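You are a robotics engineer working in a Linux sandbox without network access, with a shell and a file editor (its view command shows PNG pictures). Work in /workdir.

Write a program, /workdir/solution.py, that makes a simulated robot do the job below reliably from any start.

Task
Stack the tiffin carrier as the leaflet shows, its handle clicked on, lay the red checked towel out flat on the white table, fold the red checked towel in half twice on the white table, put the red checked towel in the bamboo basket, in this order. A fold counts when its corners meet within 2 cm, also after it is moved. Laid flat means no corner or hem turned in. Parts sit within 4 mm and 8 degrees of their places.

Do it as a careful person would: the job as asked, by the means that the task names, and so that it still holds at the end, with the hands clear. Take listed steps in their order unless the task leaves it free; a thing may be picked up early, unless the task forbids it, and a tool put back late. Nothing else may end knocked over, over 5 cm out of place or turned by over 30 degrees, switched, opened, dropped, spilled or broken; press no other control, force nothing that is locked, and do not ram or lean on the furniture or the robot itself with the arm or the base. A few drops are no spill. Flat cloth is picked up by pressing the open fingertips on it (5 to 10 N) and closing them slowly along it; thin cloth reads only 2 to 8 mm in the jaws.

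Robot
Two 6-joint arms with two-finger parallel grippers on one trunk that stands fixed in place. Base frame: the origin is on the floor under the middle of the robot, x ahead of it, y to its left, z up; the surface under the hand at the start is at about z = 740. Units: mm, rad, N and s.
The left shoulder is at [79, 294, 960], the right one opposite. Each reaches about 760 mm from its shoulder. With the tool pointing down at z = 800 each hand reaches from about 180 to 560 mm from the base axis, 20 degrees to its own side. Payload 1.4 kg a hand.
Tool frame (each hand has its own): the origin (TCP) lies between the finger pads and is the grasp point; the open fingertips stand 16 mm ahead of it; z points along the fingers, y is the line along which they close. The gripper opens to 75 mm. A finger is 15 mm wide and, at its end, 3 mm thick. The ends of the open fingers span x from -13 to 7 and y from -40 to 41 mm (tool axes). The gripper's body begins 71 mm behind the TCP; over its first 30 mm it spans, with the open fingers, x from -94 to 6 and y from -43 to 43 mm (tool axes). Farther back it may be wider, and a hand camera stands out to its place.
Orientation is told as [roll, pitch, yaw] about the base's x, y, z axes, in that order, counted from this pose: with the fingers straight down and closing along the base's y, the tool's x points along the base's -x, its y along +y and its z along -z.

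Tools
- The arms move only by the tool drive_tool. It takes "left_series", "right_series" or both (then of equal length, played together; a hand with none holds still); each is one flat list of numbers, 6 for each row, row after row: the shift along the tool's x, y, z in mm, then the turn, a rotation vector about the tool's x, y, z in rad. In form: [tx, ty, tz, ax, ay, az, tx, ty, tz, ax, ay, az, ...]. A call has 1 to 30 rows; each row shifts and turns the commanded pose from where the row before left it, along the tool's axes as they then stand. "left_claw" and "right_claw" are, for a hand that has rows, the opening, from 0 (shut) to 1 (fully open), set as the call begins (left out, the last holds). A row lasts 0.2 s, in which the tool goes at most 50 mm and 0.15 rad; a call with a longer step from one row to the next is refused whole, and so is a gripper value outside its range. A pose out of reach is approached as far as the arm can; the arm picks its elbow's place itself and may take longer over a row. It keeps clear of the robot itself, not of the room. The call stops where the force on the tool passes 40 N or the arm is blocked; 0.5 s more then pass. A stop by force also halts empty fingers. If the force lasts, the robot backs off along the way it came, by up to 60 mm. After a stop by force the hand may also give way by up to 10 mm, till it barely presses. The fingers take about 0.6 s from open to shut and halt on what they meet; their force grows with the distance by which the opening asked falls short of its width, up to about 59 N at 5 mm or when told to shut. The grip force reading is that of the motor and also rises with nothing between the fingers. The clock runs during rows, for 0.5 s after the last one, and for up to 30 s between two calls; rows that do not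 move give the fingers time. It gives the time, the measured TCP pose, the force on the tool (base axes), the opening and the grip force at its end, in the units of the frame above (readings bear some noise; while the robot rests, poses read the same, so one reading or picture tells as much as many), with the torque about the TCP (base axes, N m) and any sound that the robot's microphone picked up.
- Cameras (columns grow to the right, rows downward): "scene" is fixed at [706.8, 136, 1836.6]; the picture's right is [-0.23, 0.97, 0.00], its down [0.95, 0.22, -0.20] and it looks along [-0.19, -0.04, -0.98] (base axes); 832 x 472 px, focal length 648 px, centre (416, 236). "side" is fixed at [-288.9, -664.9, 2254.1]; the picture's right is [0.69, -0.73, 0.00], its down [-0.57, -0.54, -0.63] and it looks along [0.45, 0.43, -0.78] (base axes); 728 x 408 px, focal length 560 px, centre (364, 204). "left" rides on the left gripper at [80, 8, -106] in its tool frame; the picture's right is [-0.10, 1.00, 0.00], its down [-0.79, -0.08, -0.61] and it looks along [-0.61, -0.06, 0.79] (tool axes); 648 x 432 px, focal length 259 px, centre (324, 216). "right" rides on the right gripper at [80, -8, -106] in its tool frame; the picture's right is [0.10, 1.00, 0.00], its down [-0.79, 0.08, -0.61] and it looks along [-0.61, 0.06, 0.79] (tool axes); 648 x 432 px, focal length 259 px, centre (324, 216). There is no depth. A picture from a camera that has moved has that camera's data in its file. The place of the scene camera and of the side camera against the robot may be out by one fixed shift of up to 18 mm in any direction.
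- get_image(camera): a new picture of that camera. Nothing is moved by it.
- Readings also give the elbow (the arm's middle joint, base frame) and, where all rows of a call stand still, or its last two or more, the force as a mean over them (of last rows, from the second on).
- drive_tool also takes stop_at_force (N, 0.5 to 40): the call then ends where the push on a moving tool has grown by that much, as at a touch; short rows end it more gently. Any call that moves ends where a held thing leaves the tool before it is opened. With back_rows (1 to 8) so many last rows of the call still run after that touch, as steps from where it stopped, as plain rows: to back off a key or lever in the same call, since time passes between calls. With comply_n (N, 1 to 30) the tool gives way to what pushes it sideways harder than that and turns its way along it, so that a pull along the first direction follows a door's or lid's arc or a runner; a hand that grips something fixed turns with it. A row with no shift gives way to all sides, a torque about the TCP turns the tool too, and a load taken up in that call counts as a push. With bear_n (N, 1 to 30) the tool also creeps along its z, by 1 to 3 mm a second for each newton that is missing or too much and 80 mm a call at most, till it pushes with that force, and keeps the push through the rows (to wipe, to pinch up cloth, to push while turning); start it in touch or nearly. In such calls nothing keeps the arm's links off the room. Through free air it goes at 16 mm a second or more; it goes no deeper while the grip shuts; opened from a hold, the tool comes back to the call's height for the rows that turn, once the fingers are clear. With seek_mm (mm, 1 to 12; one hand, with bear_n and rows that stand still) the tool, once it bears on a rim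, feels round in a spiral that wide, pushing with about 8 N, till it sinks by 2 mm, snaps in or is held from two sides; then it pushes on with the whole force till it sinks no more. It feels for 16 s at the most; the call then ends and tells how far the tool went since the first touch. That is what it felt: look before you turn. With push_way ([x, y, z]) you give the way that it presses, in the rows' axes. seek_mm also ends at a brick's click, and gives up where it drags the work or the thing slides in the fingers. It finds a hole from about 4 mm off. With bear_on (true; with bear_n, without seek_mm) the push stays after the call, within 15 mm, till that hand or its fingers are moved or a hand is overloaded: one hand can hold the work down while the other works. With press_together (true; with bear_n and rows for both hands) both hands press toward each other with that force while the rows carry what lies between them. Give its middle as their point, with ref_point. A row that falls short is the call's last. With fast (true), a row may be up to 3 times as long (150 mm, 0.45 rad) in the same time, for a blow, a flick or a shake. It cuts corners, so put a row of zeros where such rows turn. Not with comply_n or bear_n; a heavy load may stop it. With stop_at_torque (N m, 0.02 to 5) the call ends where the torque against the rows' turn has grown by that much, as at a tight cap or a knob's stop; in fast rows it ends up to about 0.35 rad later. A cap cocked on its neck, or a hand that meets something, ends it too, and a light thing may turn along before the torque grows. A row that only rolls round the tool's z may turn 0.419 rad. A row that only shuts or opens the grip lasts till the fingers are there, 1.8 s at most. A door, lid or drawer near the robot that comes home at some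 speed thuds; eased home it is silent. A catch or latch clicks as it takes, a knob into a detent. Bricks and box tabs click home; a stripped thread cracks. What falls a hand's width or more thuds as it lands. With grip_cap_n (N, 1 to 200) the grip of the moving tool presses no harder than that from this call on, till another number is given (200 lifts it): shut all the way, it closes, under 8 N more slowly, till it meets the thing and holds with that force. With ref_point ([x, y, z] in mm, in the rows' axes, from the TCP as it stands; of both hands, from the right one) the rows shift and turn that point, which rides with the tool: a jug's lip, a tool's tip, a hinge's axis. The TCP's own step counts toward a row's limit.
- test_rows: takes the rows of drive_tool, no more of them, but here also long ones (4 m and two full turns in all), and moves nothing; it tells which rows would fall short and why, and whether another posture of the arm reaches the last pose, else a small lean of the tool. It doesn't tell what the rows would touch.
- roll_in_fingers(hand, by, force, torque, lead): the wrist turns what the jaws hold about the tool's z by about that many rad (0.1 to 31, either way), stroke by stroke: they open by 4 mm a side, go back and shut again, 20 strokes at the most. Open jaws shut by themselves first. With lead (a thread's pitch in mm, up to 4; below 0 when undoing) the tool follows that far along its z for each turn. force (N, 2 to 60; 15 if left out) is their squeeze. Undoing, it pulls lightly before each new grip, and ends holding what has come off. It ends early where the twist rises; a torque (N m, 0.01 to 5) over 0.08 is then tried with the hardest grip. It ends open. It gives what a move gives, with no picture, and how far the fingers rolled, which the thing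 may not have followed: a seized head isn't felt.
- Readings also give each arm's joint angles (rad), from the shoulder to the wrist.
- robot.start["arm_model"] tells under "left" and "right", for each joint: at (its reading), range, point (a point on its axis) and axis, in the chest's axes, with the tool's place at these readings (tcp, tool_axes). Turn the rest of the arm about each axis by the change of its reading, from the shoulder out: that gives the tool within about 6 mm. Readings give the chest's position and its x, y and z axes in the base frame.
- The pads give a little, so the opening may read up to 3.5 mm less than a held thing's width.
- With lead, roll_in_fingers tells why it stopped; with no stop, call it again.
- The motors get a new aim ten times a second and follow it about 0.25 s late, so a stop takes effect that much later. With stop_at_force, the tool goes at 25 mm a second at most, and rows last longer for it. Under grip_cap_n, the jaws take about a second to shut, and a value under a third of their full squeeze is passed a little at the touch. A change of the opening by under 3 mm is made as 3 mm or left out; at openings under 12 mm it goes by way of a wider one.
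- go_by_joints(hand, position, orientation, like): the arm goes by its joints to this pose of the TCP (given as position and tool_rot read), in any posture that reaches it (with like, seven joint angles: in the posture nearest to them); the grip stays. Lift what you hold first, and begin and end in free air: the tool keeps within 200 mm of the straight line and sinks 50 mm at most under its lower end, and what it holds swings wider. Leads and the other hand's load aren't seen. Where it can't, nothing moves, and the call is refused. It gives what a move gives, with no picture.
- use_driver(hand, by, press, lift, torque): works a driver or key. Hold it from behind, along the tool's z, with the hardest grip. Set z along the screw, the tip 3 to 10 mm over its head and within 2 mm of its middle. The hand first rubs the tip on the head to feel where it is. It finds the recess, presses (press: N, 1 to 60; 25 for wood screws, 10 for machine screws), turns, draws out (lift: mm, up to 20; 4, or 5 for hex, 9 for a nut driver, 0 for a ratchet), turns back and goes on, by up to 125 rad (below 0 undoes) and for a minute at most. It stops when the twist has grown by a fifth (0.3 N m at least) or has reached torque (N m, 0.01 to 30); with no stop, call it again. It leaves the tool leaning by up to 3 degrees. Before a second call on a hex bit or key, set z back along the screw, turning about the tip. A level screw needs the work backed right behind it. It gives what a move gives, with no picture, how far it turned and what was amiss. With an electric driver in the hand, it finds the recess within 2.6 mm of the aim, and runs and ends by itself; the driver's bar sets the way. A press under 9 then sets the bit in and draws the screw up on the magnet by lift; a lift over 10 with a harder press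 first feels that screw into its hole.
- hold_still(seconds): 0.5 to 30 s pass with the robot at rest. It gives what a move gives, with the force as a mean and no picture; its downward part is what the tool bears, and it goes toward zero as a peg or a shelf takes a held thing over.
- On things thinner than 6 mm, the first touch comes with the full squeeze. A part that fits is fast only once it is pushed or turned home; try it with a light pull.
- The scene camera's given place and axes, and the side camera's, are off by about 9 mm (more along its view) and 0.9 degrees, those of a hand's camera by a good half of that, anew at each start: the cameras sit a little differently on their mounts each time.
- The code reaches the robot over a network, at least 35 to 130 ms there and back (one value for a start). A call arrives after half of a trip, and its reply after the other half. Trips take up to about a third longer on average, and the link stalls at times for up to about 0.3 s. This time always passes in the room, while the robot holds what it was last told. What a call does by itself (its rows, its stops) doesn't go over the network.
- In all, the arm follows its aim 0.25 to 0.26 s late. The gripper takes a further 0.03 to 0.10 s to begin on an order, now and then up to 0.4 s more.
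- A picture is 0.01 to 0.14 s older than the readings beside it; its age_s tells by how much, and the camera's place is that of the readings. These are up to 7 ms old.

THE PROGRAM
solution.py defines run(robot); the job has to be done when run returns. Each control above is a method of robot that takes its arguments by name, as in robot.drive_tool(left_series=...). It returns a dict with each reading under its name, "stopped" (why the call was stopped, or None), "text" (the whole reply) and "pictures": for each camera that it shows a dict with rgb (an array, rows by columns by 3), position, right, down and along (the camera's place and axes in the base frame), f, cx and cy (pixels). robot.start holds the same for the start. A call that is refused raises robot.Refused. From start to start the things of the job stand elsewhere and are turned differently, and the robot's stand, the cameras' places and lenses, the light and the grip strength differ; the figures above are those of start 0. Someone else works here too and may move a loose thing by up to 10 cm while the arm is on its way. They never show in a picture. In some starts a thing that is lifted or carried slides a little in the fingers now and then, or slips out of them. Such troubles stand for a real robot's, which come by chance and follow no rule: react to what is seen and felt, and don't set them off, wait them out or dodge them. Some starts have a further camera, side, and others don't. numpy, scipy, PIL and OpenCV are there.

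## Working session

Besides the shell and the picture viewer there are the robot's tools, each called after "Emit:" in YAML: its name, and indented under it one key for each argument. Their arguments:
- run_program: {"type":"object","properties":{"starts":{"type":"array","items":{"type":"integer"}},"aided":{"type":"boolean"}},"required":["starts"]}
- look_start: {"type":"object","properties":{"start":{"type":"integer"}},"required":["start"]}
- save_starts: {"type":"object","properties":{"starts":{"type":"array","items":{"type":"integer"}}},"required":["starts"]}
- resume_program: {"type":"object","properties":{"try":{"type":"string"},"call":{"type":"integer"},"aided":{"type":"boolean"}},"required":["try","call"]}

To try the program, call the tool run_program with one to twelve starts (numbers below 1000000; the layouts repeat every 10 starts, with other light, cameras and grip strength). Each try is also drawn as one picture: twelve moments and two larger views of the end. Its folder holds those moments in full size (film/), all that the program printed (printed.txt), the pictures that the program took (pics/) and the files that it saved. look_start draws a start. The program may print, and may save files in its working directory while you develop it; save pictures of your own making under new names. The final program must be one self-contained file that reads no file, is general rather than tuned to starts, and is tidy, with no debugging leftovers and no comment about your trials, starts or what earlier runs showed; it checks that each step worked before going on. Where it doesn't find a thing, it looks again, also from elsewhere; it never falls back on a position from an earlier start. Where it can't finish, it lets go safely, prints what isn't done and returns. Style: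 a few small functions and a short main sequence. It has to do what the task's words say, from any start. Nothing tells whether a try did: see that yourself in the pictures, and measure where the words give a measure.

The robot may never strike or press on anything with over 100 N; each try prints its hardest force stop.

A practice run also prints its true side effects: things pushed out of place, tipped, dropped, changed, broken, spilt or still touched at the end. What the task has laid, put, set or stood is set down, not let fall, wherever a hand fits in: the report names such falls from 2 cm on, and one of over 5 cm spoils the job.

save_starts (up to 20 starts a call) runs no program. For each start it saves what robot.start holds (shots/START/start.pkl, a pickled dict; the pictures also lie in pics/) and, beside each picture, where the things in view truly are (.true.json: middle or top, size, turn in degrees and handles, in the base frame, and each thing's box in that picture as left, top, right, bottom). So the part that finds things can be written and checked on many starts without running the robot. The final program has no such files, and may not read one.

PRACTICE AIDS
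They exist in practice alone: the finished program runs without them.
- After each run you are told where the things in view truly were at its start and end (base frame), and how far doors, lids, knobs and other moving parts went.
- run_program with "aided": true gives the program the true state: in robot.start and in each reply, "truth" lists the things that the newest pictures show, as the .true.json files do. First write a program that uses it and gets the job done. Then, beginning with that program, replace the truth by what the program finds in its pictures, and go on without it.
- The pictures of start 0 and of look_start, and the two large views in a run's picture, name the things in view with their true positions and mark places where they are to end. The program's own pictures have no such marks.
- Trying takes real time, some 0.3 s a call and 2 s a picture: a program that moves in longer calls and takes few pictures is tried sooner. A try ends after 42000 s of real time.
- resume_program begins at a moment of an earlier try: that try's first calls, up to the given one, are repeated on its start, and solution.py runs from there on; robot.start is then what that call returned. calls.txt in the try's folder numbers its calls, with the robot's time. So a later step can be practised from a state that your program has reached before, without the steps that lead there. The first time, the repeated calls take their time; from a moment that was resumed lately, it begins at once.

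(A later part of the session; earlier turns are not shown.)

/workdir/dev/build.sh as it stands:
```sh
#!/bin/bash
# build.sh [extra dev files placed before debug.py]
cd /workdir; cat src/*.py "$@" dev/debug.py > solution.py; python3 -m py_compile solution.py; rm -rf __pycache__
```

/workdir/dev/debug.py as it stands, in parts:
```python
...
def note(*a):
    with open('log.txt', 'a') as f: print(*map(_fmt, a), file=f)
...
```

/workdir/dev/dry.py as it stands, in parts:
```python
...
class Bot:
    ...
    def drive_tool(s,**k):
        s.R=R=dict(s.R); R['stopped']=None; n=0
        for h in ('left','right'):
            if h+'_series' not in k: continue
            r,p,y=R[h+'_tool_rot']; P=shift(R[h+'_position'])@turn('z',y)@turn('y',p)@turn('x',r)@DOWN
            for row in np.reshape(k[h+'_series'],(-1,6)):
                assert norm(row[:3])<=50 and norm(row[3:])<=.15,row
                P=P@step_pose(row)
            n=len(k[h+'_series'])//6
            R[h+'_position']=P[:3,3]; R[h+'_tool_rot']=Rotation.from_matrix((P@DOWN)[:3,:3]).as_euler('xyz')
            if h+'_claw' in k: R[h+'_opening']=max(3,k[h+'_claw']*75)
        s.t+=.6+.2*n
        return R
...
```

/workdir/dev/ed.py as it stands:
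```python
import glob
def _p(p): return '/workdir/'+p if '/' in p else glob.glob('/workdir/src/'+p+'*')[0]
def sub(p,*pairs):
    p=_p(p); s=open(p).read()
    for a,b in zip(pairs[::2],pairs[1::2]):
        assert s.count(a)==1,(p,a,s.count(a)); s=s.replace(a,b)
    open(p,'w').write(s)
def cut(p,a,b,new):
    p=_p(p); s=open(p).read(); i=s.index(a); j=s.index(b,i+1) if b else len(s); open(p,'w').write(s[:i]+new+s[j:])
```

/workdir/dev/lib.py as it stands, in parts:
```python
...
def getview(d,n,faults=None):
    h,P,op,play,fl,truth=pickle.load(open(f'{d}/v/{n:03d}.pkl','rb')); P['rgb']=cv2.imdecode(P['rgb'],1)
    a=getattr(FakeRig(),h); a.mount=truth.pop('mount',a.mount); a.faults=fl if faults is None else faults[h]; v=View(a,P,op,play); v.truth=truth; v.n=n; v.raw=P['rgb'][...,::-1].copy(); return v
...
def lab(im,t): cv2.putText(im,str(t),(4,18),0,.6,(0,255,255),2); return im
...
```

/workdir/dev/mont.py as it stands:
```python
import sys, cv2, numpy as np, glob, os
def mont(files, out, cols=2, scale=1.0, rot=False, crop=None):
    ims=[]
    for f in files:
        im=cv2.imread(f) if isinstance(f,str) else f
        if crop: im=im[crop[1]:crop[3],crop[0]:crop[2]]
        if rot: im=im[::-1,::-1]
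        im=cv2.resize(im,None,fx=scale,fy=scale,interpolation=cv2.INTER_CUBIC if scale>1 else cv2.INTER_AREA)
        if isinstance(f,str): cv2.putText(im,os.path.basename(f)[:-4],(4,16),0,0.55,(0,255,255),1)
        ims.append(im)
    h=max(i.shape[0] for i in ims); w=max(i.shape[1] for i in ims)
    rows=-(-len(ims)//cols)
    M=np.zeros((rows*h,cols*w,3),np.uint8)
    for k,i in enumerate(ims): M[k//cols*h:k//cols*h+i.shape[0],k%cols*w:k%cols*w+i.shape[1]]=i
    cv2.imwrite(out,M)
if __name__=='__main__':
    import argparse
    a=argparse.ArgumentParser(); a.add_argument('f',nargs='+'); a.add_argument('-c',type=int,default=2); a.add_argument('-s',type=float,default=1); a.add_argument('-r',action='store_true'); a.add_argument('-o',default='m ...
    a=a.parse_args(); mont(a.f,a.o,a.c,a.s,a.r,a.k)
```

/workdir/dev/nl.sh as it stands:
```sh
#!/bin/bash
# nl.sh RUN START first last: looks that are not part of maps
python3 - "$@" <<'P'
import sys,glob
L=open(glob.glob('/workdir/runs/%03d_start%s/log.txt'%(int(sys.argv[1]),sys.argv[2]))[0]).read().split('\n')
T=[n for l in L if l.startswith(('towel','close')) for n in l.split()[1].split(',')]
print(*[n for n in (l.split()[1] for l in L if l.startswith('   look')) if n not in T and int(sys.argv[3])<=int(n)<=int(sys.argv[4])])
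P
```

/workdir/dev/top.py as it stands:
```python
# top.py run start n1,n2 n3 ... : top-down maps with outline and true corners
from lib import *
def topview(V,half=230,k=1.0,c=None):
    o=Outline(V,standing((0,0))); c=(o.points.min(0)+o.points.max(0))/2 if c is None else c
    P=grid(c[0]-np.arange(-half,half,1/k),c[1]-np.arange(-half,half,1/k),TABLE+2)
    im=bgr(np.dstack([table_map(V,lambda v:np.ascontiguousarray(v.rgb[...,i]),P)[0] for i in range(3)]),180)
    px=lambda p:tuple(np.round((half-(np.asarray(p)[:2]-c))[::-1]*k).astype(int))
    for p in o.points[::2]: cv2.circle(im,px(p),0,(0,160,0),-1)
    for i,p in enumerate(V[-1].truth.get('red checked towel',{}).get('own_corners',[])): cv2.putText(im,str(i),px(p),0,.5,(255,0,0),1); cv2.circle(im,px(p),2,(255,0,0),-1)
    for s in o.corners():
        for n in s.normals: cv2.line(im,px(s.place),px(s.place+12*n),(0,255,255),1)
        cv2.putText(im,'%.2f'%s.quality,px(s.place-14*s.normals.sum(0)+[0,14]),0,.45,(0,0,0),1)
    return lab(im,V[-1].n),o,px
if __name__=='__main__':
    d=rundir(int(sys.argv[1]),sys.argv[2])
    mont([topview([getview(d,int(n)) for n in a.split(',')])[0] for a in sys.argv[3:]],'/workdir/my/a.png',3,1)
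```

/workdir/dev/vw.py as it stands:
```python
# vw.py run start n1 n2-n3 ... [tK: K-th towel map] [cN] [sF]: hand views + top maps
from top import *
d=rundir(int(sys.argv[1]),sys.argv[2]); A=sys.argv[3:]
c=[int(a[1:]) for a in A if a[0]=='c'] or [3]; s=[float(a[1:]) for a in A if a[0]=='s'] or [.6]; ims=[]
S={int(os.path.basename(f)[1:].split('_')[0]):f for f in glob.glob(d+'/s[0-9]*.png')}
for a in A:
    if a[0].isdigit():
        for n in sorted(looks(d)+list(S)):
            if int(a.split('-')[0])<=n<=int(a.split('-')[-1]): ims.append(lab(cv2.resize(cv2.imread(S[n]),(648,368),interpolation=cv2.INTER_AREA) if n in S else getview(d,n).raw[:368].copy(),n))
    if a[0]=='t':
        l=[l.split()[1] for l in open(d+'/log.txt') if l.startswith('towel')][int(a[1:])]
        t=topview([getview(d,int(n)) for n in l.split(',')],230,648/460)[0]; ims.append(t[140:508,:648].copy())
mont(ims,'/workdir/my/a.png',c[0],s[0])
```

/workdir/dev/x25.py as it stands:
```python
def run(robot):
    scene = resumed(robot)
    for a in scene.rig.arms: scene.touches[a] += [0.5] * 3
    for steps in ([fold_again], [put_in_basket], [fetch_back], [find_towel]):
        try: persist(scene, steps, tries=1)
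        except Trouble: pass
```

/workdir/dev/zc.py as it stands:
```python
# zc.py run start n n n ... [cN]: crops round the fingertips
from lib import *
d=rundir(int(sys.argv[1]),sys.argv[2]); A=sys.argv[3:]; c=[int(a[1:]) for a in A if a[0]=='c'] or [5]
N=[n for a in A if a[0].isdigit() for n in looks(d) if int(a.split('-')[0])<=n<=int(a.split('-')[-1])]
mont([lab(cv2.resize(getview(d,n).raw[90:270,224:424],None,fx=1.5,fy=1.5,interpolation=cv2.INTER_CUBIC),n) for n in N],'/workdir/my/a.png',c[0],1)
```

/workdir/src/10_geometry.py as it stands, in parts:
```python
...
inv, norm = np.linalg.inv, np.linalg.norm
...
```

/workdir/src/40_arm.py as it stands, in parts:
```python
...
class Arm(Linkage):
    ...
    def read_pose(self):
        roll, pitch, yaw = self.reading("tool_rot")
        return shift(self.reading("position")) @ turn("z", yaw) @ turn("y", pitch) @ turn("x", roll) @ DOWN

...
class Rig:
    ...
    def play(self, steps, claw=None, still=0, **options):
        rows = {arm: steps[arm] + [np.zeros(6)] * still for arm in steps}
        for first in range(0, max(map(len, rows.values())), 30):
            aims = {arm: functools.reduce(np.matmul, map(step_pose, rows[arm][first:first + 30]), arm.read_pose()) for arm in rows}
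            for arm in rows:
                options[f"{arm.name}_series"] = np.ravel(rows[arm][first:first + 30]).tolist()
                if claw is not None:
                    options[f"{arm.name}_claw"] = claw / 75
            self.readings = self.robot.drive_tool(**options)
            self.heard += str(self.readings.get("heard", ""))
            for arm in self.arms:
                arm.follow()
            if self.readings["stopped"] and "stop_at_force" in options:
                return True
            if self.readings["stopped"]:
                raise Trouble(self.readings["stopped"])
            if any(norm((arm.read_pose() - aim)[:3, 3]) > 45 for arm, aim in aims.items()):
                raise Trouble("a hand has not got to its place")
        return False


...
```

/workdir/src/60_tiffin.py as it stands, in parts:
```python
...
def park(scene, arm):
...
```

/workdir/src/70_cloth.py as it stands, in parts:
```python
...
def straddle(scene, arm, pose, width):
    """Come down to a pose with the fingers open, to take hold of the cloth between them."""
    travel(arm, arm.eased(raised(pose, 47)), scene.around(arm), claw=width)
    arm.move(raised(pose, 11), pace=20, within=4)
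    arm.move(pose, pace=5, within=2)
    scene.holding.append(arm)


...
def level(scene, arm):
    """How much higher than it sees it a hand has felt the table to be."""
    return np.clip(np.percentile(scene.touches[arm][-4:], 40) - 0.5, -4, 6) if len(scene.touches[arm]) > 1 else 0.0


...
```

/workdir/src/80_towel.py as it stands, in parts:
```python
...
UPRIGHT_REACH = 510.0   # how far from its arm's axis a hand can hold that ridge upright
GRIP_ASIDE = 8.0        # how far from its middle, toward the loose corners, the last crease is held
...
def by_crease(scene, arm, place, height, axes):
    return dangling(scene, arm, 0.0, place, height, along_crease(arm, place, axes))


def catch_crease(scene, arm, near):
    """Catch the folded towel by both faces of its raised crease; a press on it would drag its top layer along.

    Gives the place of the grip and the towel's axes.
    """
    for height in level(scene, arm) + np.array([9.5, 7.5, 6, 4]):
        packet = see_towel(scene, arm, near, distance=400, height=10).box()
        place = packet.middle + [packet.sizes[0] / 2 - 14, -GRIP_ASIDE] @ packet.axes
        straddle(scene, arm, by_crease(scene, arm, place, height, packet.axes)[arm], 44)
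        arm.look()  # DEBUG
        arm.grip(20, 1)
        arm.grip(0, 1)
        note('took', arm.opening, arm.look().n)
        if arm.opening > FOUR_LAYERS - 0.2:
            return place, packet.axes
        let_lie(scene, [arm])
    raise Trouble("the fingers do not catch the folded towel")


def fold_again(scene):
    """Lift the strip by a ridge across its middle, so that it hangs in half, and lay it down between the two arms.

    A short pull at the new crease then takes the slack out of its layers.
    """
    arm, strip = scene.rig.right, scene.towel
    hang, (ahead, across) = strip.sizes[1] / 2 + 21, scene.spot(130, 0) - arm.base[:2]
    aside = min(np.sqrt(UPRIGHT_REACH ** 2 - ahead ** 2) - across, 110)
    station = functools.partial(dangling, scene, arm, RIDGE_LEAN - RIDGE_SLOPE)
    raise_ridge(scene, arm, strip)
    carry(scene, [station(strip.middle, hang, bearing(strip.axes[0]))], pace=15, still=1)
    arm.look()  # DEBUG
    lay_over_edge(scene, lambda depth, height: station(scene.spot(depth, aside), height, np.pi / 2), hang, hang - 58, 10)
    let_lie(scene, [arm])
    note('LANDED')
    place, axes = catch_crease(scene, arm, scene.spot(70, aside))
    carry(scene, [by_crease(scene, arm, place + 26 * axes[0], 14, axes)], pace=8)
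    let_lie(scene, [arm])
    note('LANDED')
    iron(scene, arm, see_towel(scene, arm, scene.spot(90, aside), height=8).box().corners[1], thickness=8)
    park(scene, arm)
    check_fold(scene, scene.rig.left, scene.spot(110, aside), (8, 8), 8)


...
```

```bash
cd /workdir/dev; cat > e.py <<'E'
from ed import *
sub('80_towel','aside = min(np.sqrt(UPRIGHT_REACH ** 2 - ahead ** 2) - across, 110)','aside = min(np.sqrt(UPRIGHT_REACH ** 2 - max(ahead, 375) ** 2) - across, 110)')
E
python3 e.py; ./build.sh; python3 dry.py 2>&1 | tail -12 | cut -c1-250; ./build.sh dev/resume.py dev/x25.py; cat debug.py; cat f7.py
```

```text
20 330.0 [387. 261.] 178 254 375 441 478 511
21 330.0 [420. 300.] 177 252 373 440 477 510
22 330.0 [428. 251.] 178 254 376 442 478 510
13 330.0 [406. 300.] 177 252 373 440 476 509
24 280.0 [370. 300.] 176 251 371 436 472 504
25 330.0 [439. 398.] 177 251 371 438 475 505
16 230.0 [326. 352.] 177 251 369 434 470 504
27 330.0 [398. 264.] 178 254 375 441 476 509
28 330.0 [420. 350.] 177 252 372 439 476 509
29 330.0 [420. 250.] 178 254 375 441 476 509


# ==== development only ====
import pickle as _pk, time as _time, traceback as _tb, os as _os, re as _re
np.set_printoptions(precision=1, suppress=True, linewidth=200)
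def _fmt(x):
    if isinstance(x, np.ndarray) and x.shape == (4, 4):
        R = x[:3, :3] if x[2, 2] > 0 else x[:3, :3] @ DOWN[:3, :3]
        return '<%.1f %.1f %.1f | y%.1f p%.1f r%.1f>' % (*x[:3, 3], *Rotation.from_matrix(R).as_euler('ZYX', degrees=True))
    if isinstance(x, (float, np.floating)): return '%.2f' % x
    if isinstance(x, np.ndarray): return str(np.round(x, 1).tolist()).replace(' ', '')
    if isinstance(x, (list, tuple)): return '(' + ' '.join(map(_fmt, x)) + ')'
    return str(x)
def note(*a):
    with open('log.txt', 'a') as f: print(*map(_fmt, a), file=f)
class _Spy:
    def __init__(s, robot):
        s.r = robot; s.start = robot.start; s.Refused = robot.Refused; s.n = 0; s.seen = {}; s.truth = {}; s.tell(robot.start)
    def tell(s, r):
        for t in r.get('truth', []):
            s.truth[t['name']] = t
            if not _re.search('tier|tiffin|towel|basket', t['name']): continue
            d = (t.get('centre'), t.get('yaw'), t.get('tilt')) if 'own_corners' not in t else (np.array(t['own_corners']).astype(int).tolist(), t['lies_open'], t['top_z'])
            if d[0] and s.seen.get(t['name']) != d: s.seen[t['name']] = d; note('      TRUE', t['name'], str(d).replace('.0', '').replace(' ', ''))
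    def get_image(s, **k):
        r = s.r.get_image(**k); s.n += 1; s.last = r; s.tell(r); return r
    def drive_tool(s, **k):
        r = s.r.drive_tool(**k); s.n += 1
        for h in ('left', 'right'):
            if h + '_series' in k:
                _rig.readings = r; a = getattr(_rig, h); a.follow()
                note('   .', s.n, h[0], 't%.0f' % r['clock'], 'n%d' % (len(k[h + '_series']) // 6), a.pose @ shift(TIP), 'F', np.array(r[h + '_contact_force']), 'op', r[h + '_opening'], *[f'{a}={b}' for a, b in k.items() if 'series' not in a and 'claw' not in a])
        extra = {a: b for a, b in r.items() if b and not _re.match(r'(left|right)_|chest|clock|text|pictures|truth|stops so far|.*joints allow', a)}
        if extra: note('   !!', s.n, str(extra)[:330])
        s.tell(r); return r
    def __getattr__(s, a):
        s.n += 1; return getattr(s.r, a)
_init = Rig.__init__
def _init2(self, robot):
    global _rig
    _rig = self; _init(self, robot)
Rig.__init__ = _init2
_look = Arm.look
def _look2(self):
    v = _look(self); r = self.rig.robot; v.n = r.n; _os.makedirs('v', exist_ok=True)
    P = dict(r.last['pictures'][self.name]); P['rgb'] = cv2.imencode('.png', P['rgb'])[1]
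    _pk.dump((self.name, P, self.opening, self.play, self.faults, dict(r.truth, mount=self.mount)), open('v/%03d.pkl' % r.n, 'wb')); note('   look', r.n, self.name); return v
Arm.look = _look2
_cal = calibrate
def calibrate(arms, *a):
    t = _time.time(); _cal(arms, *a)
    for arm in arms: note('   cal', arm.name, np.degrees(arm.faults[:6]), arm.faults[10:13], arm.faults[16:19], '%.1fs' % (_time.time() - t), ''.join(str(len(d)) for v, d in a[0] if v.arm is arm))
_run = run
def run(robot):
    t = _time.time()
    try: _run(_Spy(robot))
    except Exception: note(_tb.format_exc()); print(_tb.format_exc()[-200:])
    note('real', _time.time() - t)
def keep_state(scene):
    r = scene.rig.robot; note('STATE', r.n)
    _pk.dump(dict(faults=[a.faults for a in scene.rig.arms], mounts=[a.mount for a in scene.rig.arms], frame=scene.frame, edge=scene.edge, n=r.n, truth=r.truth, pos=scene.rig.readings['left_position'], rpos=scene.rig.readings['right_position'], box=None if scene.towel is None else (*scene.towel[:4], [tuple(s) for s in scene.towel.corners])), open('state%d.pkl' % r.n, 'wb'))
# f7.py run start...: corner offsets (ahead,left,z) relative to the lowest corner at each packet check
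from lib import *
for s in sys.argv[2:]:
    d=rundir(int(sys.argv[1]),s); out=[]; step=''; n=0
    for l in open(d+'/log.txt'):
        if 'TRUE red' in l: C=np.array(eval(l[l.index('(')+1:l.index(']]')+2]))
        if l.startswith('STEP'): step=l.split()[1]
        if l.startswith('   look'): n=l.split()[1]
        if l.startswith('took'): out.append('t'+l.split()[1][:-1])
        if l.startswith('FOLD'):
            if step=='fold_once':
                D=cdist(C,C)+1e3*np.eye(4); prs={tuple(sorted((i,D[i].argmin()),key=lambda k:C[k,2]+k*.01)) for i in range(4)}
                out.append('\n @%s '%n+' '.join('%d,%d'%tuple((C[b]-C[a])[:2]) for a,b in sorted(prs,key=lambda p:-C[p[0],1])))
            else:
                out.append('| %s D%d (%d,%d,%d)'%('F2' if step=='fold_again' else 'B',cdist(C,C).max(),*np.ptp(C,axis=0)))
            w=list(map(float,re.findall(r'-?\d+\.?\d*',l)))+[0]*4
            out.append('%d,%d s%d c%d a%d,%d e%.1f'%(w[2],w[3],w[5],w[6],w[7],w[8],w[9]/100))
        if l.startswith('TROUBLE'): out.append('X' if 'do not meet' in l else '!'+step[:5]+':'+l[8:40].replace('the ',''))
    print(s,*out)
```

Emit:
resume_program:
  try: "042_start65"
  call: 554
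  aided: true

```text
start 65: the program ran to its end; ended at 809 s after 17 calls; force stops 0; side effects: none; picture: runs/067_start65/film.png
truly, at the start (base frame, mm): tiffin frame middle [416.0, 352.0, 831.0], turned -90.0 degrees; rice tier middle [466.0, 29.0, 766.0], turned 1.0 degrees; rendang tier middle [439.0, 195.0, 766.0], turned 175.0 degrees; green bean tier middle [569.0, 353.0, 766.0], turned -97.0 degrees; tiffin lid middle [642.0, 22.0, 753.0], turned 119.0 degrees; tiffin handle middle [580.0, 185.0, 749.0], turned -99.0 degrees; red checked towel middle [466.0, -245.0, 760.0], its own corners [[522.0, -164.0, 751.0], [500.0, -269.0, 741.0], [382.0, -347.0, 741.0], [472.0, -179.0, 741.0]], 20% lying open; white table top [737.0, 340.0, 740.0], turned -90.0 degrees; towel basket top [479.0, 593.0, 744.0], turned -92.0 degrees
truly, at the end (base frame, mm): tiffin frame middle [416.0, 351.0, 831.0], turned -90.0 degrees; rice tier middle [415.0, 350.0, 770.0], turned 90.0 degrees; rendang tier middle [415.0, 350.0, 816.0], turned -89.0 degrees; green bean tier middle [415.0, 350.0, 862.0], turned -89.0 degrees; tiffin lid middle [417.0, 352.0, 895.0], turned 114.0 degrees; tiffin handle middle [416.0, 351.0, 923.0], turned 91.0 degrees; red checked towel middle [428.0, -44.0, 743.0], its own corners [[377.0, 129.0, 744.0], [348.0, -203.0, 746.0], [351.0, -204.0, 742.0], [379.0, 127.0, 741.0]], 48% lying open; white table top [737.0, 340.0, 740.0], turned -90.0 degrees; towel basket top [479.0, 593.0, 744.0], turned -92.0 degrees; bamboo basket middle [479.0, 593.0, 757.0], turned -92.0 degrees
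```

```bash
cd /workdir; cut -c1-200 runs/067_start65/log.txt | head -60
```

```text
      TRUE tiffin frame ([416,351,831],-90,0)
      TRUE rice tier ([415,350,770],90,0)
      TRUE rendang tier ([415,350,816],-89,0)
      TRUE green bean tier ([415,350,862],-89,0)
      TRUE tiffin lid ([417,352,895],114,0)
      TRUE tiffin handle ([416,351,923],91,0)
      TRUE red checked towel ([[352,133,744],[356,-200,746],[359,-201,741],[358,131,741]],0.5,754)
      TRUE bamboo basket ([479,593,757],-92,0)
resumed 554 <401.6 342.6 740.0 | y90.6 p0.0 r0.0> <302.0 0.0 740.0 | y-0.9 p0.0 r0.0> [-14.4,-8.4]
STEP fold_again
   . 555 r t786 n7 <486.1 -45.0 796.8 | y-0.6 p-20.2 r0.2> F [4.2,1.8,-1.0] op 61.80
   . 556 r t787 n3 <489.2 -41.2 758.3 | y-0.5 p-20.2 r0.3> F [1.1,-0.4,1.3] op 61.80
   . 557 r t788 n3 <486.0 -42.5 745.9 | y-0.5 p-20.0 r0.2> F [-0.8,0.4,0.5] op 61.80
   . 558 r t790 n4 <480.2 -46.2 737.1 | y-0.7 p-18.9 r-0.5> F [-1.1,-1.6,7.9] op 61.80
TROUBLE a hand has not got to its place (fold_again raise_ridge gather play)
   . 559 r t792 n1 <477.9 -45.8 736.9 | y-0.4 p-18.6 r-0.8> F [0.4,0.7,9.2] op 19.20
      TRUE red checked towel ([[374,132,744],[370,-199,746],[373,-199,742],[377,131,741]],0.48,760)
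   . 560 r t794 n6 <458.5 -58.2 808.8 | y0.9 p-11.8 r-5.4> F [-1.4,-0.5,-0.7] op 18.90
      TRUE red checked towel ([[377,129,744],[348,-203,746],[351,-204,742],[379,127,741]],0.48,774)
   . 561 r t796 n8 <459.7 -56.6 971.5 | y0.0 p-17.8 r-2.0> F [-1.5,0.4,-0.6] op 18.90
STEP put_in_basket
   . 562 l t797 n4 <374.3 491.0 1009.8 | y32.7 p-11.7 r-0.5> F [-4.1,-3.1,-2.8] op 0.00
   look 563 left
basket 0.78 <464.0 586.0 740.0 | y-2.6 p0.0 r0.0>
   . 564 l t801 n12 <327.8 49.2 987.7 | y-41.1 p-11.5 r-0.1> F [-2.9,2.7,-1.7] op 0.00
   !! 564 {'left hand out of reach, approached as far as the arm can': 'row 11 (row 11: the arm would meet the other arm; short by 9.0 mm and 0.035 rad)'}
TROUBLE a hand has not got to its place (put_in_basket catch_crease see_towel look_at travel run drive play)
   . 565 l t802 n3 <328.5 48.7 987.4 | y-41.3 p-11.3 r-0.0> F [-0.5,0.5,-1.1] op 10.00
   . 566 l t803 n1 <328.5 48.7 987.4 | y-41.3 p-11.3 r-0.0> F [-1.5,1.6,-0.9] op 10.00
STEP fetch_back
STEP find_towel
   . 567 l t806 n10 <278.1 398.3 985.2 | y23.9 p-0.3 r0.0> F [0.4,-0.1,-0.5] op 10.00
   . 568 r t807 n6 <434.1 -100.5 941.9 | y27.0 p-6.1 r-0.3> F [2.1,1.2,0.6] op 0.00
   look 569 right
   . 570 r t809 n2 <361.5 -124.5 946.0 | y28.9 p2.9 r0.2> F [5.2,2.5,1.0] op 0.00
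   look 571 right
towel 569,571 ([367.8,124.1] 0.82) ([329.6,-209.5] 0.69) ([527.1,74.0] 0.07) ([493.2,-199.5] 0.06)
real 34.99
```

```bash
cd /workdir/dev; cat > e.py <<'E'
from ed import *
sub('40_arm','''            if any(norm((arm.read_pose() - aim)[:3, 3]) > 45 for arm, aim in aims.items()):
''','''            if "out of reach" in self.readings["text"] and any(norm((arm.read_pose() - aim)[:3, 3]) > 45 for arm, aim in aims.items()):
''')
sub('dev/dry.py',"R['stopped']=None;","R['stopped']=None; R['text']='';")
sub('dev/debug.py',"if extra: note('   !!', s.n, str(extra)[:330])","if extra: note('   !!', s.n, str(extra)[:330], 'out of reach' in r['text'])")
E
python3 e.py; ./build.sh dev/resume.py dev/x25.py; grep -h -i "reach" /workdir/runs/067_start65/calls.txt | head -3 | cut -c1-300
```

```text
(no output)
```

Emit:
resume_program:
  try: "042_start65"
  call: 554
  aided: true

```text
start 65: the program ran to its end; ended at 906 s after 97 calls; force stops 0; side effects: none; picture: runs/068_start65/film.png
truly, at the start (base frame, mm): tiffin frame middle [416.0, 352.0, 831.0], turned -90.0 degrees; rice tier middle [466.0, 29.0, 766.0], turned 1.0 degrees; rendang tier middle [439.0, 195.0, 766.0], turned 175.0 degrees; green bean tier middle [569.0, 353.0, 766.0], turned -97.0 degrees; tiffin lid middle [642.0, 22.0, 753.0], turned 119.0 degrees; tiffin handle middle [580.0, 185.0, 749.0], turned -99.0 degrees; red checked towel middle [466.0, -245.0, 760.0], its own corners [[522.0, -164.0, 751.0], [500.0, -269.0, 741.0], [382.0, -347.0, 741.0], [472.0, -179.0, 741.0]], 20% lying open; white table top [737.0, 340.0, 740.0], turned -90.0 degrees; towel basket top [479.0, 593.0, 744.0], turned -92.0 degrees
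truly, at the end (base frame, mm): tiffin frame middle [416.0, 351.0, 831.0], turned -90.0 degrees; rice tier middle [415.0, 350.0, 770.0], turned 90.0 degrees; rendang tier middle [415.0, 350.0, 816.0], turned -89.0 degrees; green bean tier middle [415.0, 350.0, 862.0], turned -89.0 degrees; tiffin lid middle [417.0, 352.0, 895.0], turned 114.0 degrees; tiffin handle middle [416.0, 351.0, 923.0], turned 91.0 degrees; red checked towel middle [386.0, 59.0, 744.0], its own corners [[308.0, -26.0, 750.0], [317.0, -24.0, 741.0], [312.0, -19.0, 741.0], [306.0, -24.0, 742.0]], 26% lying open; white table top [737.0, 340.0, 740.0], turned -90.0 degrees; towel basket top [479.0, 593.0, 744.0], turned -92.0 degrees; bamboo basket middle [479.0, 593.0, 757.0], turned -92.0 degrees
```

```bash
cd /workdir; grep -v "^   \. \|^   look" runs/068_start65/log.txt | cut -c1-200 | tail -n +9 | head -70
```

```text
resumed 554 <401.6 342.6 740.0 | y90.6 p0.0 r0.0> <302.0 0.0 740.0 | y-0.9 p0.0 r0.0> [-14.4,-8.4]
STEP fold_again
      TRUE red checked towel ([[383,131,744],[375,-199,746],[378,-199,742],[385,130,741]],0.47,762)
      TRUE red checked towel ([[384,130,744],[387,-197,746],[390,-197,742],[386,129,741]],0.46,765)
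gather right <486.1 -42.4 761.7 | y-0.5 p-20.1 r0.0> 62 4.60 565
      TRUE red checked towel ([[389,130,744],[394,-195,746],[397,-195,742],[390,130,741]],0.46,787)
      TRUE red checked towel ([[389,130,744],[394,-196,746],[397,-196,742],[390,130,741]],0.46,779)
      TRUE red checked towel ([[389,130,744],[394,-196,746],[397,-196,742],[390,130,741]],0.46,778)
      TRUE red checked towel ([[397,120,746],[394,-196,746],[397,-197,742],[398,120,741]],0.43,779)
walk 3.50 570
      TRUE red checked towel ([[397,120,746],[397,-195,746],[400,-195,742],[398,120,741]],0.43,798)
      TRUE red checked towel ([[397,120,746],[397,-194,746],[400,-195,742],[398,120,741]],0.43,787)
      TRUE red checked towel ([[397,120,746],[398,-191,746],[401,-191,742],[398,120,741]],0.43,789)
walk 3.50 576
      TRUE red checked towel ([[397,115,746],[400,-186,746],[403,-186,742],[399,115,741]],0.41,811)
      TRUE red checked towel ([[397,116,746],[400,-186,746],[403,-187,742],[399,116,741]],0.41,788)
      TRUE red checked towel ([[392,108,745],[400,-186,746],[403,-186,742],[393,108,741]],0.4,793)
walk 3.80 581
      TRUE red checked towel ([[362,-25,786],[364,-69,790],[362,-52,783],[365,-36,781]],07,956)
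      TRUE red checked towel ([[361,-17,787],[363,-68,790],[361,-48,783],[364,-32,781]],07,956)
      TRUE red checked towel ([[203,-9,782],[263,-15,788],[252,-12,780],[232,-13,778]],08,954)
      TRUE red checked towel ([[305,-28,747],[318,-24,741],[313,-19,741],[305,-24,741]],0.23,788)
      TRUE red checked towel ([[304,-27,747],[318,-24,741],[313,-19,741],[305,-24,741]],0.23,783)
      TRUE red checked towel ([[306,-26,749],[318,-24,741],[313,-19,741],[305,-24,742]],0.26,760)
LANDED
towel 589,591 ([287.2,-32.4] 0.83) ([454.2,-24.4] 0.03) ([283.1,124.0] 0.02) ([446.5,113.0] 0.00)
      TRUE red checked towel ([[306,-26,749],[318,-24,741],[313,-19,741],[305,-24,742]],0.26,759)
      TRUE red checked towel ([[306,-26,749],[318,-24,741],[313,-19,741],[305,-24,742]],0.26,758)
took 0.00 599
towel 603,605 ([286.5,-33.7] 0.78) ([455.5,-26.3] 0.06) ([284.5,122.7] 0.03) ([448.4,109.5] 0.00)
      TRUE red checked towel ([[307,-26,750],[318,-24,741],[313,-19,741],[306,-24,742]],0.26,758)
      TRUE red checked towel ([[307,-26,749],[318,-24,741],[313,-19,741],[306,-24,742]],0.26,758)
took 0.00 612
      TRUE red checked towel ([[305,-26,749],[317,-24,741],[312,-19,741],[304,-24,742]],0.26,758)
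towel 616,618 ([285.9,-33.5] 0.81) ([454.3,-27.4] 0.08) ([282.7,123.1] 0.02) ([446.9,110.0] 0.00)
      TRUE red checked towel ([[306,-26,750],[317,-24,741],[312,-19,741],[305,-24,742]],0.26,757)
      TRUE red checked towel ([[307,-26,750],[317,-24,741],[312,-19,741],[305,-24,742]],0.26,757)
      TRUE red checked towel ([[307,-26,750],[317,-24,741],[312,-19,741],[305,-24,742]],0.26,758)
took 0.00 625
towel 629,631 ([288.8,-32.9] 0.81) ([455.7,-27.8] 0.05) ([284.1,124.5] 0.04) ([448.0,112.6] 0.00)
      TRUE red checked towel ([[308,-26,750],[317,-24,741],[312,-19,741],[306,-24,742]],0.26,757)
      TRUE red checked towel ([[308,-26,750],[317,-24,741],[312,-19,741],[306,-24,742]],0.26,758)
took 0.00 639
TROUBLE the fingers do not catch the folded towel (fold_again catch_crease)
STEP put_in_basket
basket 0.77 <464.0 584.0 740.0 | y-2.6 p0.0 r0.0>
TROUBLE the left hand finds no free way (put_in_basket catch_crease see_towel look_at travel)
STEP fetch_back
STEP find_towel
towel 649,651 ([291.9,-32.5] 0.66) ([470.3,-20.3] 0.06) ([285.2,131.2] 0.03) ([460.9,128.9] 0.00)
real 256.91
```

```bash
cd /workdir/dev; grep "^   \. \|^   look" ../runs/068_start65/log.txt | awk '$2>=584 && $2<=600 || $2>=632 && $2<=640' | cut -c1-130; python3 vw.py 68 65 589 591 596 599 636 639
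```

```text
   . 584 r t822 n16 <204.6 47.0 925.6 | y88.8 p-4.8 r0.6> F [-0.1,-0.3,-0.5] op 3.50
   . 585 r t828 n23 <426.3 57.4 761.4 | y91.2 p-7.1 r-3.5> F [2.4,3.5,2.6] op 3.80
   . 586 r t829 n1 <426.4 56.2 759.6 | y91.0 p-6.9 r-3.2> F [-1.1,-1.3,1.2] op 19.70
   . 587 r t831 n6 <428.4 53.9 858.6 | y91.6 p-7.8 r-4.9> F [5.2,4.4,0.1] op 19.70
   . 588 r t833 n7 <323.8 -0.0 994.3 | y48.1 p-8.7 r-0.1> F [1.8,1.9,1.2] op 0.00
   look 589 right
   . 590 r t834 n3 <250.3 -65.9 999.6 | y49.3 p-2.4 r-0.0> F [2.1,2.8,2.0] op 0.00
   look 591 right
   . 592 r t837 n7 <436.2 45.6 799.6 | y91.5 p-0.7 r-7.5> F [-5.2,-6.0,0.4] op 43.50
   . 593 r t838 n2 <434.4 43.9 764.1 | y91.5 p-0.2 r-6.9> F [0.6,0.5,-0.7] op 43.50
   . 594 r t839 n3 <432.6 41.4 748.1 | y91.5 p0.3 r-6.8> F [-1.1,0.1,-0.4] op 43.50
   . 595 r t840 n1 <433.5 42.4 749.7 | y91.6 p0.2 r-6.9> F [-1.3,-0.9,-0.4] op 43.50
   look 596 right
   . 597 r t841 n1 <433.0 41.6 747.8 | y91.9 p0.2 r-6.9> F [-2.4,-2.5,-0.8] op 19.40
   . 598 r t842 n1 <433.5 41.9 748.3 | y91.9 p0.2 r-7.0> F [1.4,-0.1,0.3] op 0.00
   look 599 right
   . 600 r t843 n1 <434.0 42.8 749.6 | y91.9 p0.3 r-6.8> F [0.3,0.3,0.7] op 20.00
   . 632 r t883 n7 <432.2 41.4 792.0 | y91.3 p-0.5 r-6.9> F [4.3,4.2,-1.1] op 43.50
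   . 633 r t884 n2 <435.3 41.7 756.9 | y91.4 p0.1 r-6.8> F [0.2,-0.4,0.5] op 43.50
   . 634 r t885 n3 <436.8 43.5 746.6 | y91.5 p-0.2 r-7.1> F [1.0,0.5,0.9] op 43.50
   . 635 r t886 n1 <435.8 42.3 745.4 | y91.5 p-0.2 r-7.1> F [-2.2,-2.2,1.8] op 43.50
   look 636 right
   . 637 r t888 n1 <435.8 42.5 745.6 | y91.6 p-0.3 r-7.1> F [-0.1,-0.2,0.8] op 19.70
   . 638 r t889 n1 <435.8 42.5 745.6 | y91.6 p-0.3 r-7.1> F [-0.7,-0.2,1.0] op 0.00
   look 639 right
   . 640 r t890 n1 <435.8 42.5 745.6 | y91.6 p-0.3 r-7.1> F [-1.1,-0.8,0.6] op 20.00
```

View /workdir/my/a.png

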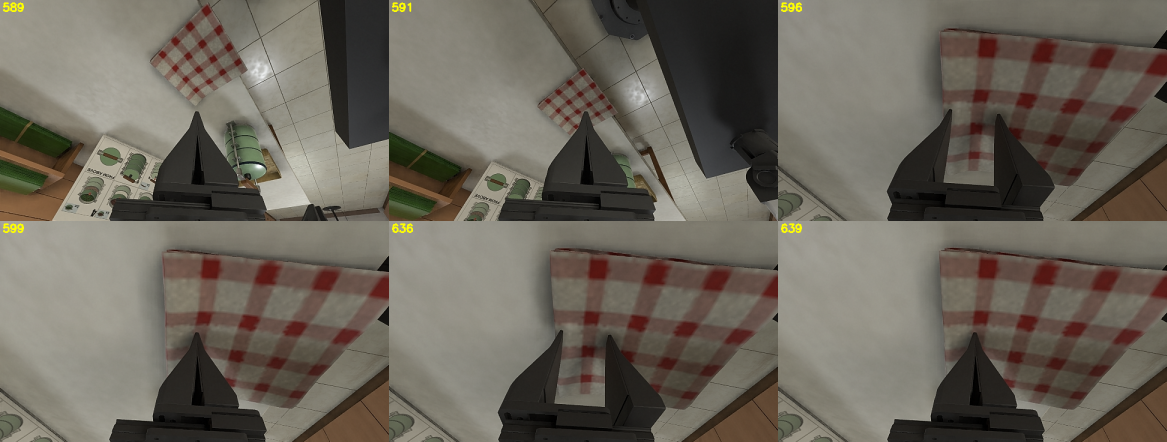

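```bash
cd /workdir/dev; cat t65.py; python3 t65.py 66 | cut -c1-220 | head -30; python3 t65.py 42 | cut -c1-220 | head -24
```

```text
from lib import *
for d in sorted(glob.glob('/workdir/runs/0%s_start*'%sys.argv[1])):
    L=open(d+'/log.txt').read().split('STEP lay_flat',1)[-1].split('\n'); M={'l':[],'r':[]}; out={'l':[],'r':[]}
    for l in L:
        if l.startswith('   . '): M[l.split()[2]].append(l)
        if l.startswith('gather'):
            h=l.split()[1][0]; m=[x for x in M[h][-6:] if ' n4 ' in x][-2]; P=PP(m[m.index('<'):]); r=norm(P[:2,3]-[60,300 if h=='l' else -300])
            out[h].append((int(r),round(P[2,3]-740,1)))
    print(d[-2:],*[h+' '+' '.join('%d:%.1f'%x for x in sorted(out[h])[:6]) for h in 'lr'],sep=' | ')
88 | l 359:-0.4 396:-0.9 404:-1.0 406:-0.8 407:-1.0 407:-0.7 | r 315:0.0 323:4.2 350:0.4 365:0.4 374:0.4 375:0.2
89 | l 424:2.0 426:0.9 437:1.2 441:1.1 441:1.4 445:1.3 | r 296:1.0 330:0.9 340:0.1 354:1.8 362:0.3 366:0.1
90 | l 387:0.2 412:0.6 416:0.8 456:0.2 483:0.5 500:0.7 | r 334:0.8 337:2.8 348:0.7 351:0.9 355:1.5 362:0.8
91 | l 372:-0.4 419:-0.4 492:0.0 532:9.6 532:10.4 533:10.3 | r 343:1.5 385:1.3 455:1.1 477:2.8 512:1.4 541:1.4
92 | l 419:0.2 432:0.1 436:-0.2 439:-0.1 445:1.7 459:0.4 | r 328:-0.2 354:-1.4 355:-1.5 355:-1.1 369:-1.4 372:-1.2
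93 | l 385:1.5 404:1.8 436:1.8 444:2.1 445:1.3 456:1.5 | r 322:0.3 352:-1.1 382:0.0 384:-1.0 390:-1.0 399:-0.2
94 | l 338:0.5 426:0.8 488:1.0 495:1.2 | r 294:-2.8 308:-2.1 392:-2.5 460:-2.3 542:0.4
95 | l 383:0.6 394:0.7 482:0.8 484:1.1 | r 339:-1.7 352:-2.3 359:-1.9 446:-3.2 462:-0.7 462:-0.2
96 | l 279:-0.3 301:-0.4 303:-0.4 311:-0.2 312:0.0 326:-0.2 | r 226:1.9 264:2.3 275:1.7 276:1.4 278:1.4 279:1.3
97 | l 409:1.0 436:1.5 506:1.6 579:1.6 | r 348:-0.5 358:-0.4 436:0.0 442:-0.9 484:0.0 498:0.7
61 | l 365:0.7 385:0.9 422:1.2 426:1.3 491:1.7 526:2.3 | r 314:-0.1 340:1.1 379:0.0 384:0.0 387:1.4 423:0.4
62 | l 424:0.0 426:0.1 436:-0.1 439:0.2 458:0.6 502:-0.1 | r 327:-2.1 353:-2.0 369:-2.2 371:-2.2 371:-1.9 404:-2.0
63 | l 380:0.2 382:0.4 426:-0.1 437:0.5 473:0.6 503:0.4 | r 331:-0.2 331:0.3 334:0.3 341:-0.5 381:2.3 384:3.0
64 | l 321:0.8 351:1.0 359:1.1 371:1.1 439:1.2 478:1.5 | r 279:-1.0 297:-0.9 311:-0.8 314:0.4 321:-0.9 329:-1.2
65 | l 390:-0.1 415:-0.3 469:-0.5 501:0.1 518:1.2 | r 326:0.0 327:0.2 341:0.0 365:-1.0 368:-1.2 389:-0.9
66 | l 280:-0.9 310:-0.5 311:-0.4 342:-0.7 397:-0.8 423:-1.3 | r 226:2.3 265:3.1 270:2.0 272:2.0 287:2.2 293:3.7
67 | l 425:1.3 469:1.5 499:2.2 509:2.1 534:3.9 598:1.7 | r 357:-0.8 421:-0.3 443:-0.8 469:-0.2 484:-0.7 495:0.4
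68 | l 389:-0.2 391:-0.2 410:0.0 458:0.1 473:-0.9 478:-0.3 | r 358:-0.2 360:0.0 377:-0.3 380:0.3 422:0.9 437:0.3
69 | l 452:1.2 452:1.6 520:2.3 539:1.5 552:3.4 | r 368:0.4 375:0.7 379:0.4 413:1.4 453:0.3 484:2.7
70 | l 440:0.9 481:1.3 505:1.5 540:3.0 551:1.1 594:1.7 | r 375:-0.5 380:-1.0 406:2.1 415:2.2 452:-1.2 458:-0.2
71 | l 377:1.1 405:1.1 415:1.0 422:0.7 478:1.2 529:2.8 | r 322:0.1 371:0.0 375:-0.1 384:-0.2 421:0.1 430:0.7
76 | l 410:-1.4 415:-0.4 420:-0.2 451:-1.7 470:-0.4 476:-1.0 | r 267:2.4 280:2.6 293:3.2 306:1.8 340:1.4 350:0.8
```

```bash
cd /workdir/dev; grep -h "^took" ../runs/06[0-6]*/log.txt | awk '{printf "%s ", $2}'; echo; cat zz.py; cat tv.py | head -20; grep -h -B7 "^took" ../runs/066_start9[45]/log.txt | grep "^   \.\|took" | cut -c1-120
```

```text
3.00 3.00 3.00 1.90 1.90 2.70 3.50 3.00 4.20 4.20 3.40 3.30 3.00 3.00 3.10 3.20 4.00 2.80 3.20 3.20 3.00 3.40 3.00 3.40 3.40 
# zz.py run STEP count start... : crops of the first `count` non-map looks after STEP, one row per start
import sys,subprocess,cv2,numpy as np,re
run,step,cnt=sys.argv[1:4]; rows=[]
for s in sys.argv[4:]:
    n=0;first=0
    for l in open('/workdir/runs/%03d_start%s/log.txt'%(int(run),s)):
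        if l.startswith('   . '): n=int(l.split()[1])
        if l.startswith('STEP '+step): first=n
    ns=subprocess.run(['./nl.sh',run,s,str(first+(3 if step.startswith('put') else 0)),'9999'],capture_output=True,text=True).stdout.split()[:int(cnt)]
    subprocess.run(['python3','zc.py',run,s,*ns,'c'+cnt]); im=cv2.imread('/workdir/my/a.png'); cv2.putText(im,s,(5,50),0,.8,(255,255,0),2); rows.append(im)
im=np.vstack(rows); f=min(1,1500/im.shape[1]); cv2.imwrite('/workdir/my/a.png',cv2.resize(im,None,fx=f,fy=f,interpolation=cv2.INTER_AREA))
# tv.py run start... : top views of every overview look during the towel phase, with true corners
from top import *
ims=[]; K=10
for s in sys.argv[2:]:
    s,*rng=s.split(':'); d=rundir(int(sys.argv[1]),s); L=open(d+'/log.txt').read().split('STEP lay_flat',1)[-1].split('\n')
    T=[[int(n) for n in l.split()[1].split(',')] for l in L if l.startswith('towel')]
    T=[t for t in T if not rng or t[0]>int(rng[0])]
    row=[lab(cv2.resize(topview([getview(d,n) for n in t],250,1)[0],(250,250),interpolation=cv2.INTER_AREA),'%s:%d'%(s,t[0])) for t in T]
    ims+=row+[np.zeros((250,250,3),np.uint8)]*(-len(row)%6)
mont(ims,'/workdir/my/a.png',6,1)
   . 586 l t778 n1 <432.4 80.6 751.2 | y84.7 p0.3 r-0.1> F [-0.1,-0.1,0.8] op 20.20
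   . 588 l t779 n1 <432.3 80.7 751.1 | y84.7 p0.3 r-0.0> F [-0.7,0.9,1.9] op 3.00
took 3.00 589
   . 661 l t877 n1 <470.7 47.7 747.4 | y82.8 p0.0 r0.1> F [-1.2,0.3,-0.7] op 19.80
   . 663 l t883 n1 <471.1 47.4 748.9 | y83.0 p0.1 r0.2> F [-1.2,0.4,0.8] op 3.40
took 3.40 664
```

```bash
cd /workdir/dev; cat zc.py; cat > t71.py <<'E'
from lib import *
ims=[]
for d in sorted(glob.glob('/workdir/runs/0%s_start*'%sys.argv[1])):
    lk=[]
    for l in open(d+'/log.txt'):
        if l.startswith('   look'): lk.append(int(l.split()[1]))
        if l.startswith('took'):
            n=[k for k in lk if k<lk[-1]][-int(sys.argv[2])]
            v=getview(d,n); im=(v.rgb[110:330,210:430,::-1]*255).astype(np.uint8).copy()
            ims.append(lab(im,'%s:%s %s'%(d[-10:-8],d[-2:],l.split()[1])))
mont(ims[-24:],'/workdir/my/a.png',6,1)
E
python3 t71.py '6[4-8]' 2; grep -h -B16 "^took" ../runs/066_start94/log.txt | cut -c1-130
```

```text
# zc.py run start n n n ... [cN]: crops round the fingertips
from lib import *
d=rundir(int(sys.argv[1]),sys.argv[2]); A=sys.argv[3:]; c=[int(a[1:]) for a in A if a[0]=='c'] or [5]
N=[n for a in A if a[0].isdigit() for n in looks(d) if int(a.split('-')[0])<=n<=int(a.split('-')[-1])]
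mont([lab(cv2.resize(getview(d,n).raw[90:270,224:424],None,fx=1.5,fy=1.5,interpolation=cv2.INTER_CUBIC),n) for n in N],'/workdir/my/a.png',c[0],1)
   look 577 left
   . 578 l t769 n3 <228.3 163.5 1000.2 | y-37.4 p-5.5 r-0.0> F [1.7,-2.3,2.3] op 0.00
   look 579 left
   . 580 l t770 n4 <365.3 57.2 988.5 | y-37.2 p-11.6 r-0.1> F [-3.2,3.6,-2.9] op 0.00
   look 581 left
towel 577,579,581 ([280.4,6.5] 0.82) ([449.0,8.6] 0.20) ([278.1,171.3] 0.03) ([448.0,143.6] 0.00) ([413.5,171.5] 0.00)
   . 582 l t775 n18 <434.3 74.6 798.7 | y83.6 p-0.2 r-0.2> F [0.7,-0.8,-0.6] op 44.20
   . 583 l t776 n2 <434.2 79.1 759.3 | y84.7 p-0.1 r0.0> F [-0.2,0.1,1.2] op 44.20
   . 584 l t777 n2 <431.9 80.2 751.0 | y84.7 p0.0 r0.0> F [0.2,0.3,0.6] op 44.20
   look 585 left
   . 586 l t778 n1 <432.4 80.6 751.2 | y84.7 p0.3 r-0.1> F [-0.1,-0.1,0.8] op 20.20
      TRUE red checked towel ([[289,7,747],[293,8,741],[287,5,742],[284,4,743]],0.25,757)
   look 587 left
   . 588 l t779 n1 <432.3 80.7 751.1 | y84.7 p0.3 r-0.0> F [-0.7,0.9,1.9] op 3.00
      TRUE red checked towel ([[290,7,747],[293,8,741],[288,5,742],[284,5,743]],0.24,763)
   look 589 left
took 3.00 589
```

View /workdir/my/a.png

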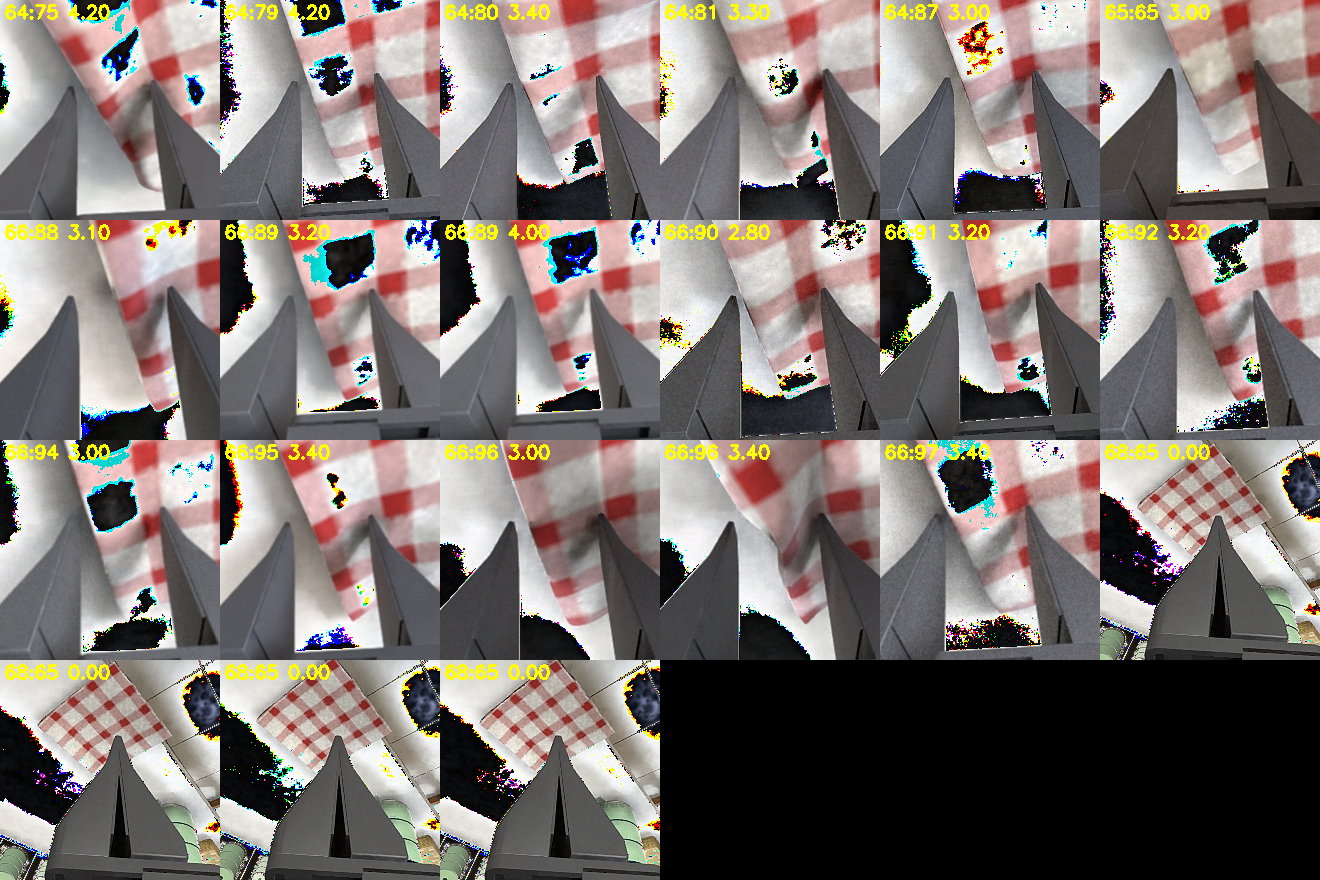

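```bash
cd /workdir/dev; cat > e.py <<'E'
from ed import *
sub('80_towel','''    for height in level(scene, arm) + np.array([9.5, 7.5, 6, 4]):
''','''    for inside, height in ((12, 9.5), (9, 7.5), (6, 6), (11, 4)):
''','''[packet.sizes[0] / 2 - 14, -GRIP_ASIDE] @ packet.axes
        straddle(scene, arm, by_crease(scene, arm, place, height, packet.axes)[arm], 44)''','''[packet.sizes[0] / 2 - inside, -GRIP_ASIDE] @ packet.axes
        straddle(scene, arm, by_crease(scene, arm, place, height + level(scene, arm), packet.axes)[arm], 49)''')
sub('dev/x25.py','''        except Trouble: pass''','''        except Trouble: park(scene, scene.rig.right)''')
E
python3 e.py; ./build.sh dev/resume.py dev/x25.py
```

```text
(no output)
```

Emit:
resume_program:
  try: "042_start65"
  call: 554
  aided: true

```text
start 65: the program ran to its end; ended at 1016 s after 167 calls; force stops 0; side effects: none; picture: runs/069_start65/film.png
truly, at the start (base frame, mm): tiffin frame middle [416.0, 352.0, 831.0], turned -90.0 degrees; rice tier middle [466.0, 29.0, 766.0], turned 1.0 degrees; rendang tier middle [439.0, 195.0, 766.0], turned 175.0 degrees; green bean tier middle [569.0, 353.0, 766.0], turned -97.0 degrees; tiffin lid middle [642.0, 22.0, 753.0], turned 119.0 degrees; tiffin handle middle [580.0, 185.0, 749.0], turned -99.0 degrees; red checked towel middle [466.0, -245.0, 760.0], its own corners [[522.0, -164.0, 751.0], [500.0, -269.0, 741.0], [382.0, -347.0, 741.0], [472.0, -179.0, 741.0]], 20% lying open; white table top [737.0, 340.0, 740.0], turned -90.0 degrees; towel basket top [479.0, 593.0, 744.0], turned -92.0 degrees
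truly, at the end (base frame, mm): tiffin frame middle [416.0, 351.0, 831.0], turned -90.0 degrees; rice tier middle [415.0, 350.0, 770.0], turned 90.0 degrees; rendang tier middle [415.0, 350.0, 816.0], turned -89.0 degrees; green bean tier middle [415.0, 350.0, 862.0], turned -89.0 degrees; tiffin lid middle [417.0, 352.0, 895.0], turned 114.0 degrees; tiffin handle middle [416.0, 351.0, 923.0], turned 91.0 degrees; red checked towel middle [451.0, 25.0, 759.0], its own corners [[382.0, 138.0, 741.0], [449.0, -98.0, 741.0], [441.0, -71.0, 741.0], [431.0, 58.0, 741.0]], 23% lying open; white table top [737.0, 340.0, 740.0], turned -90.0 degrees; towel basket top [479.0, 593.0, 744.0], turned -92.0 degrees; bamboo basket middle [479.0, 593.0, 757.0], turned -92.0 degrees
```

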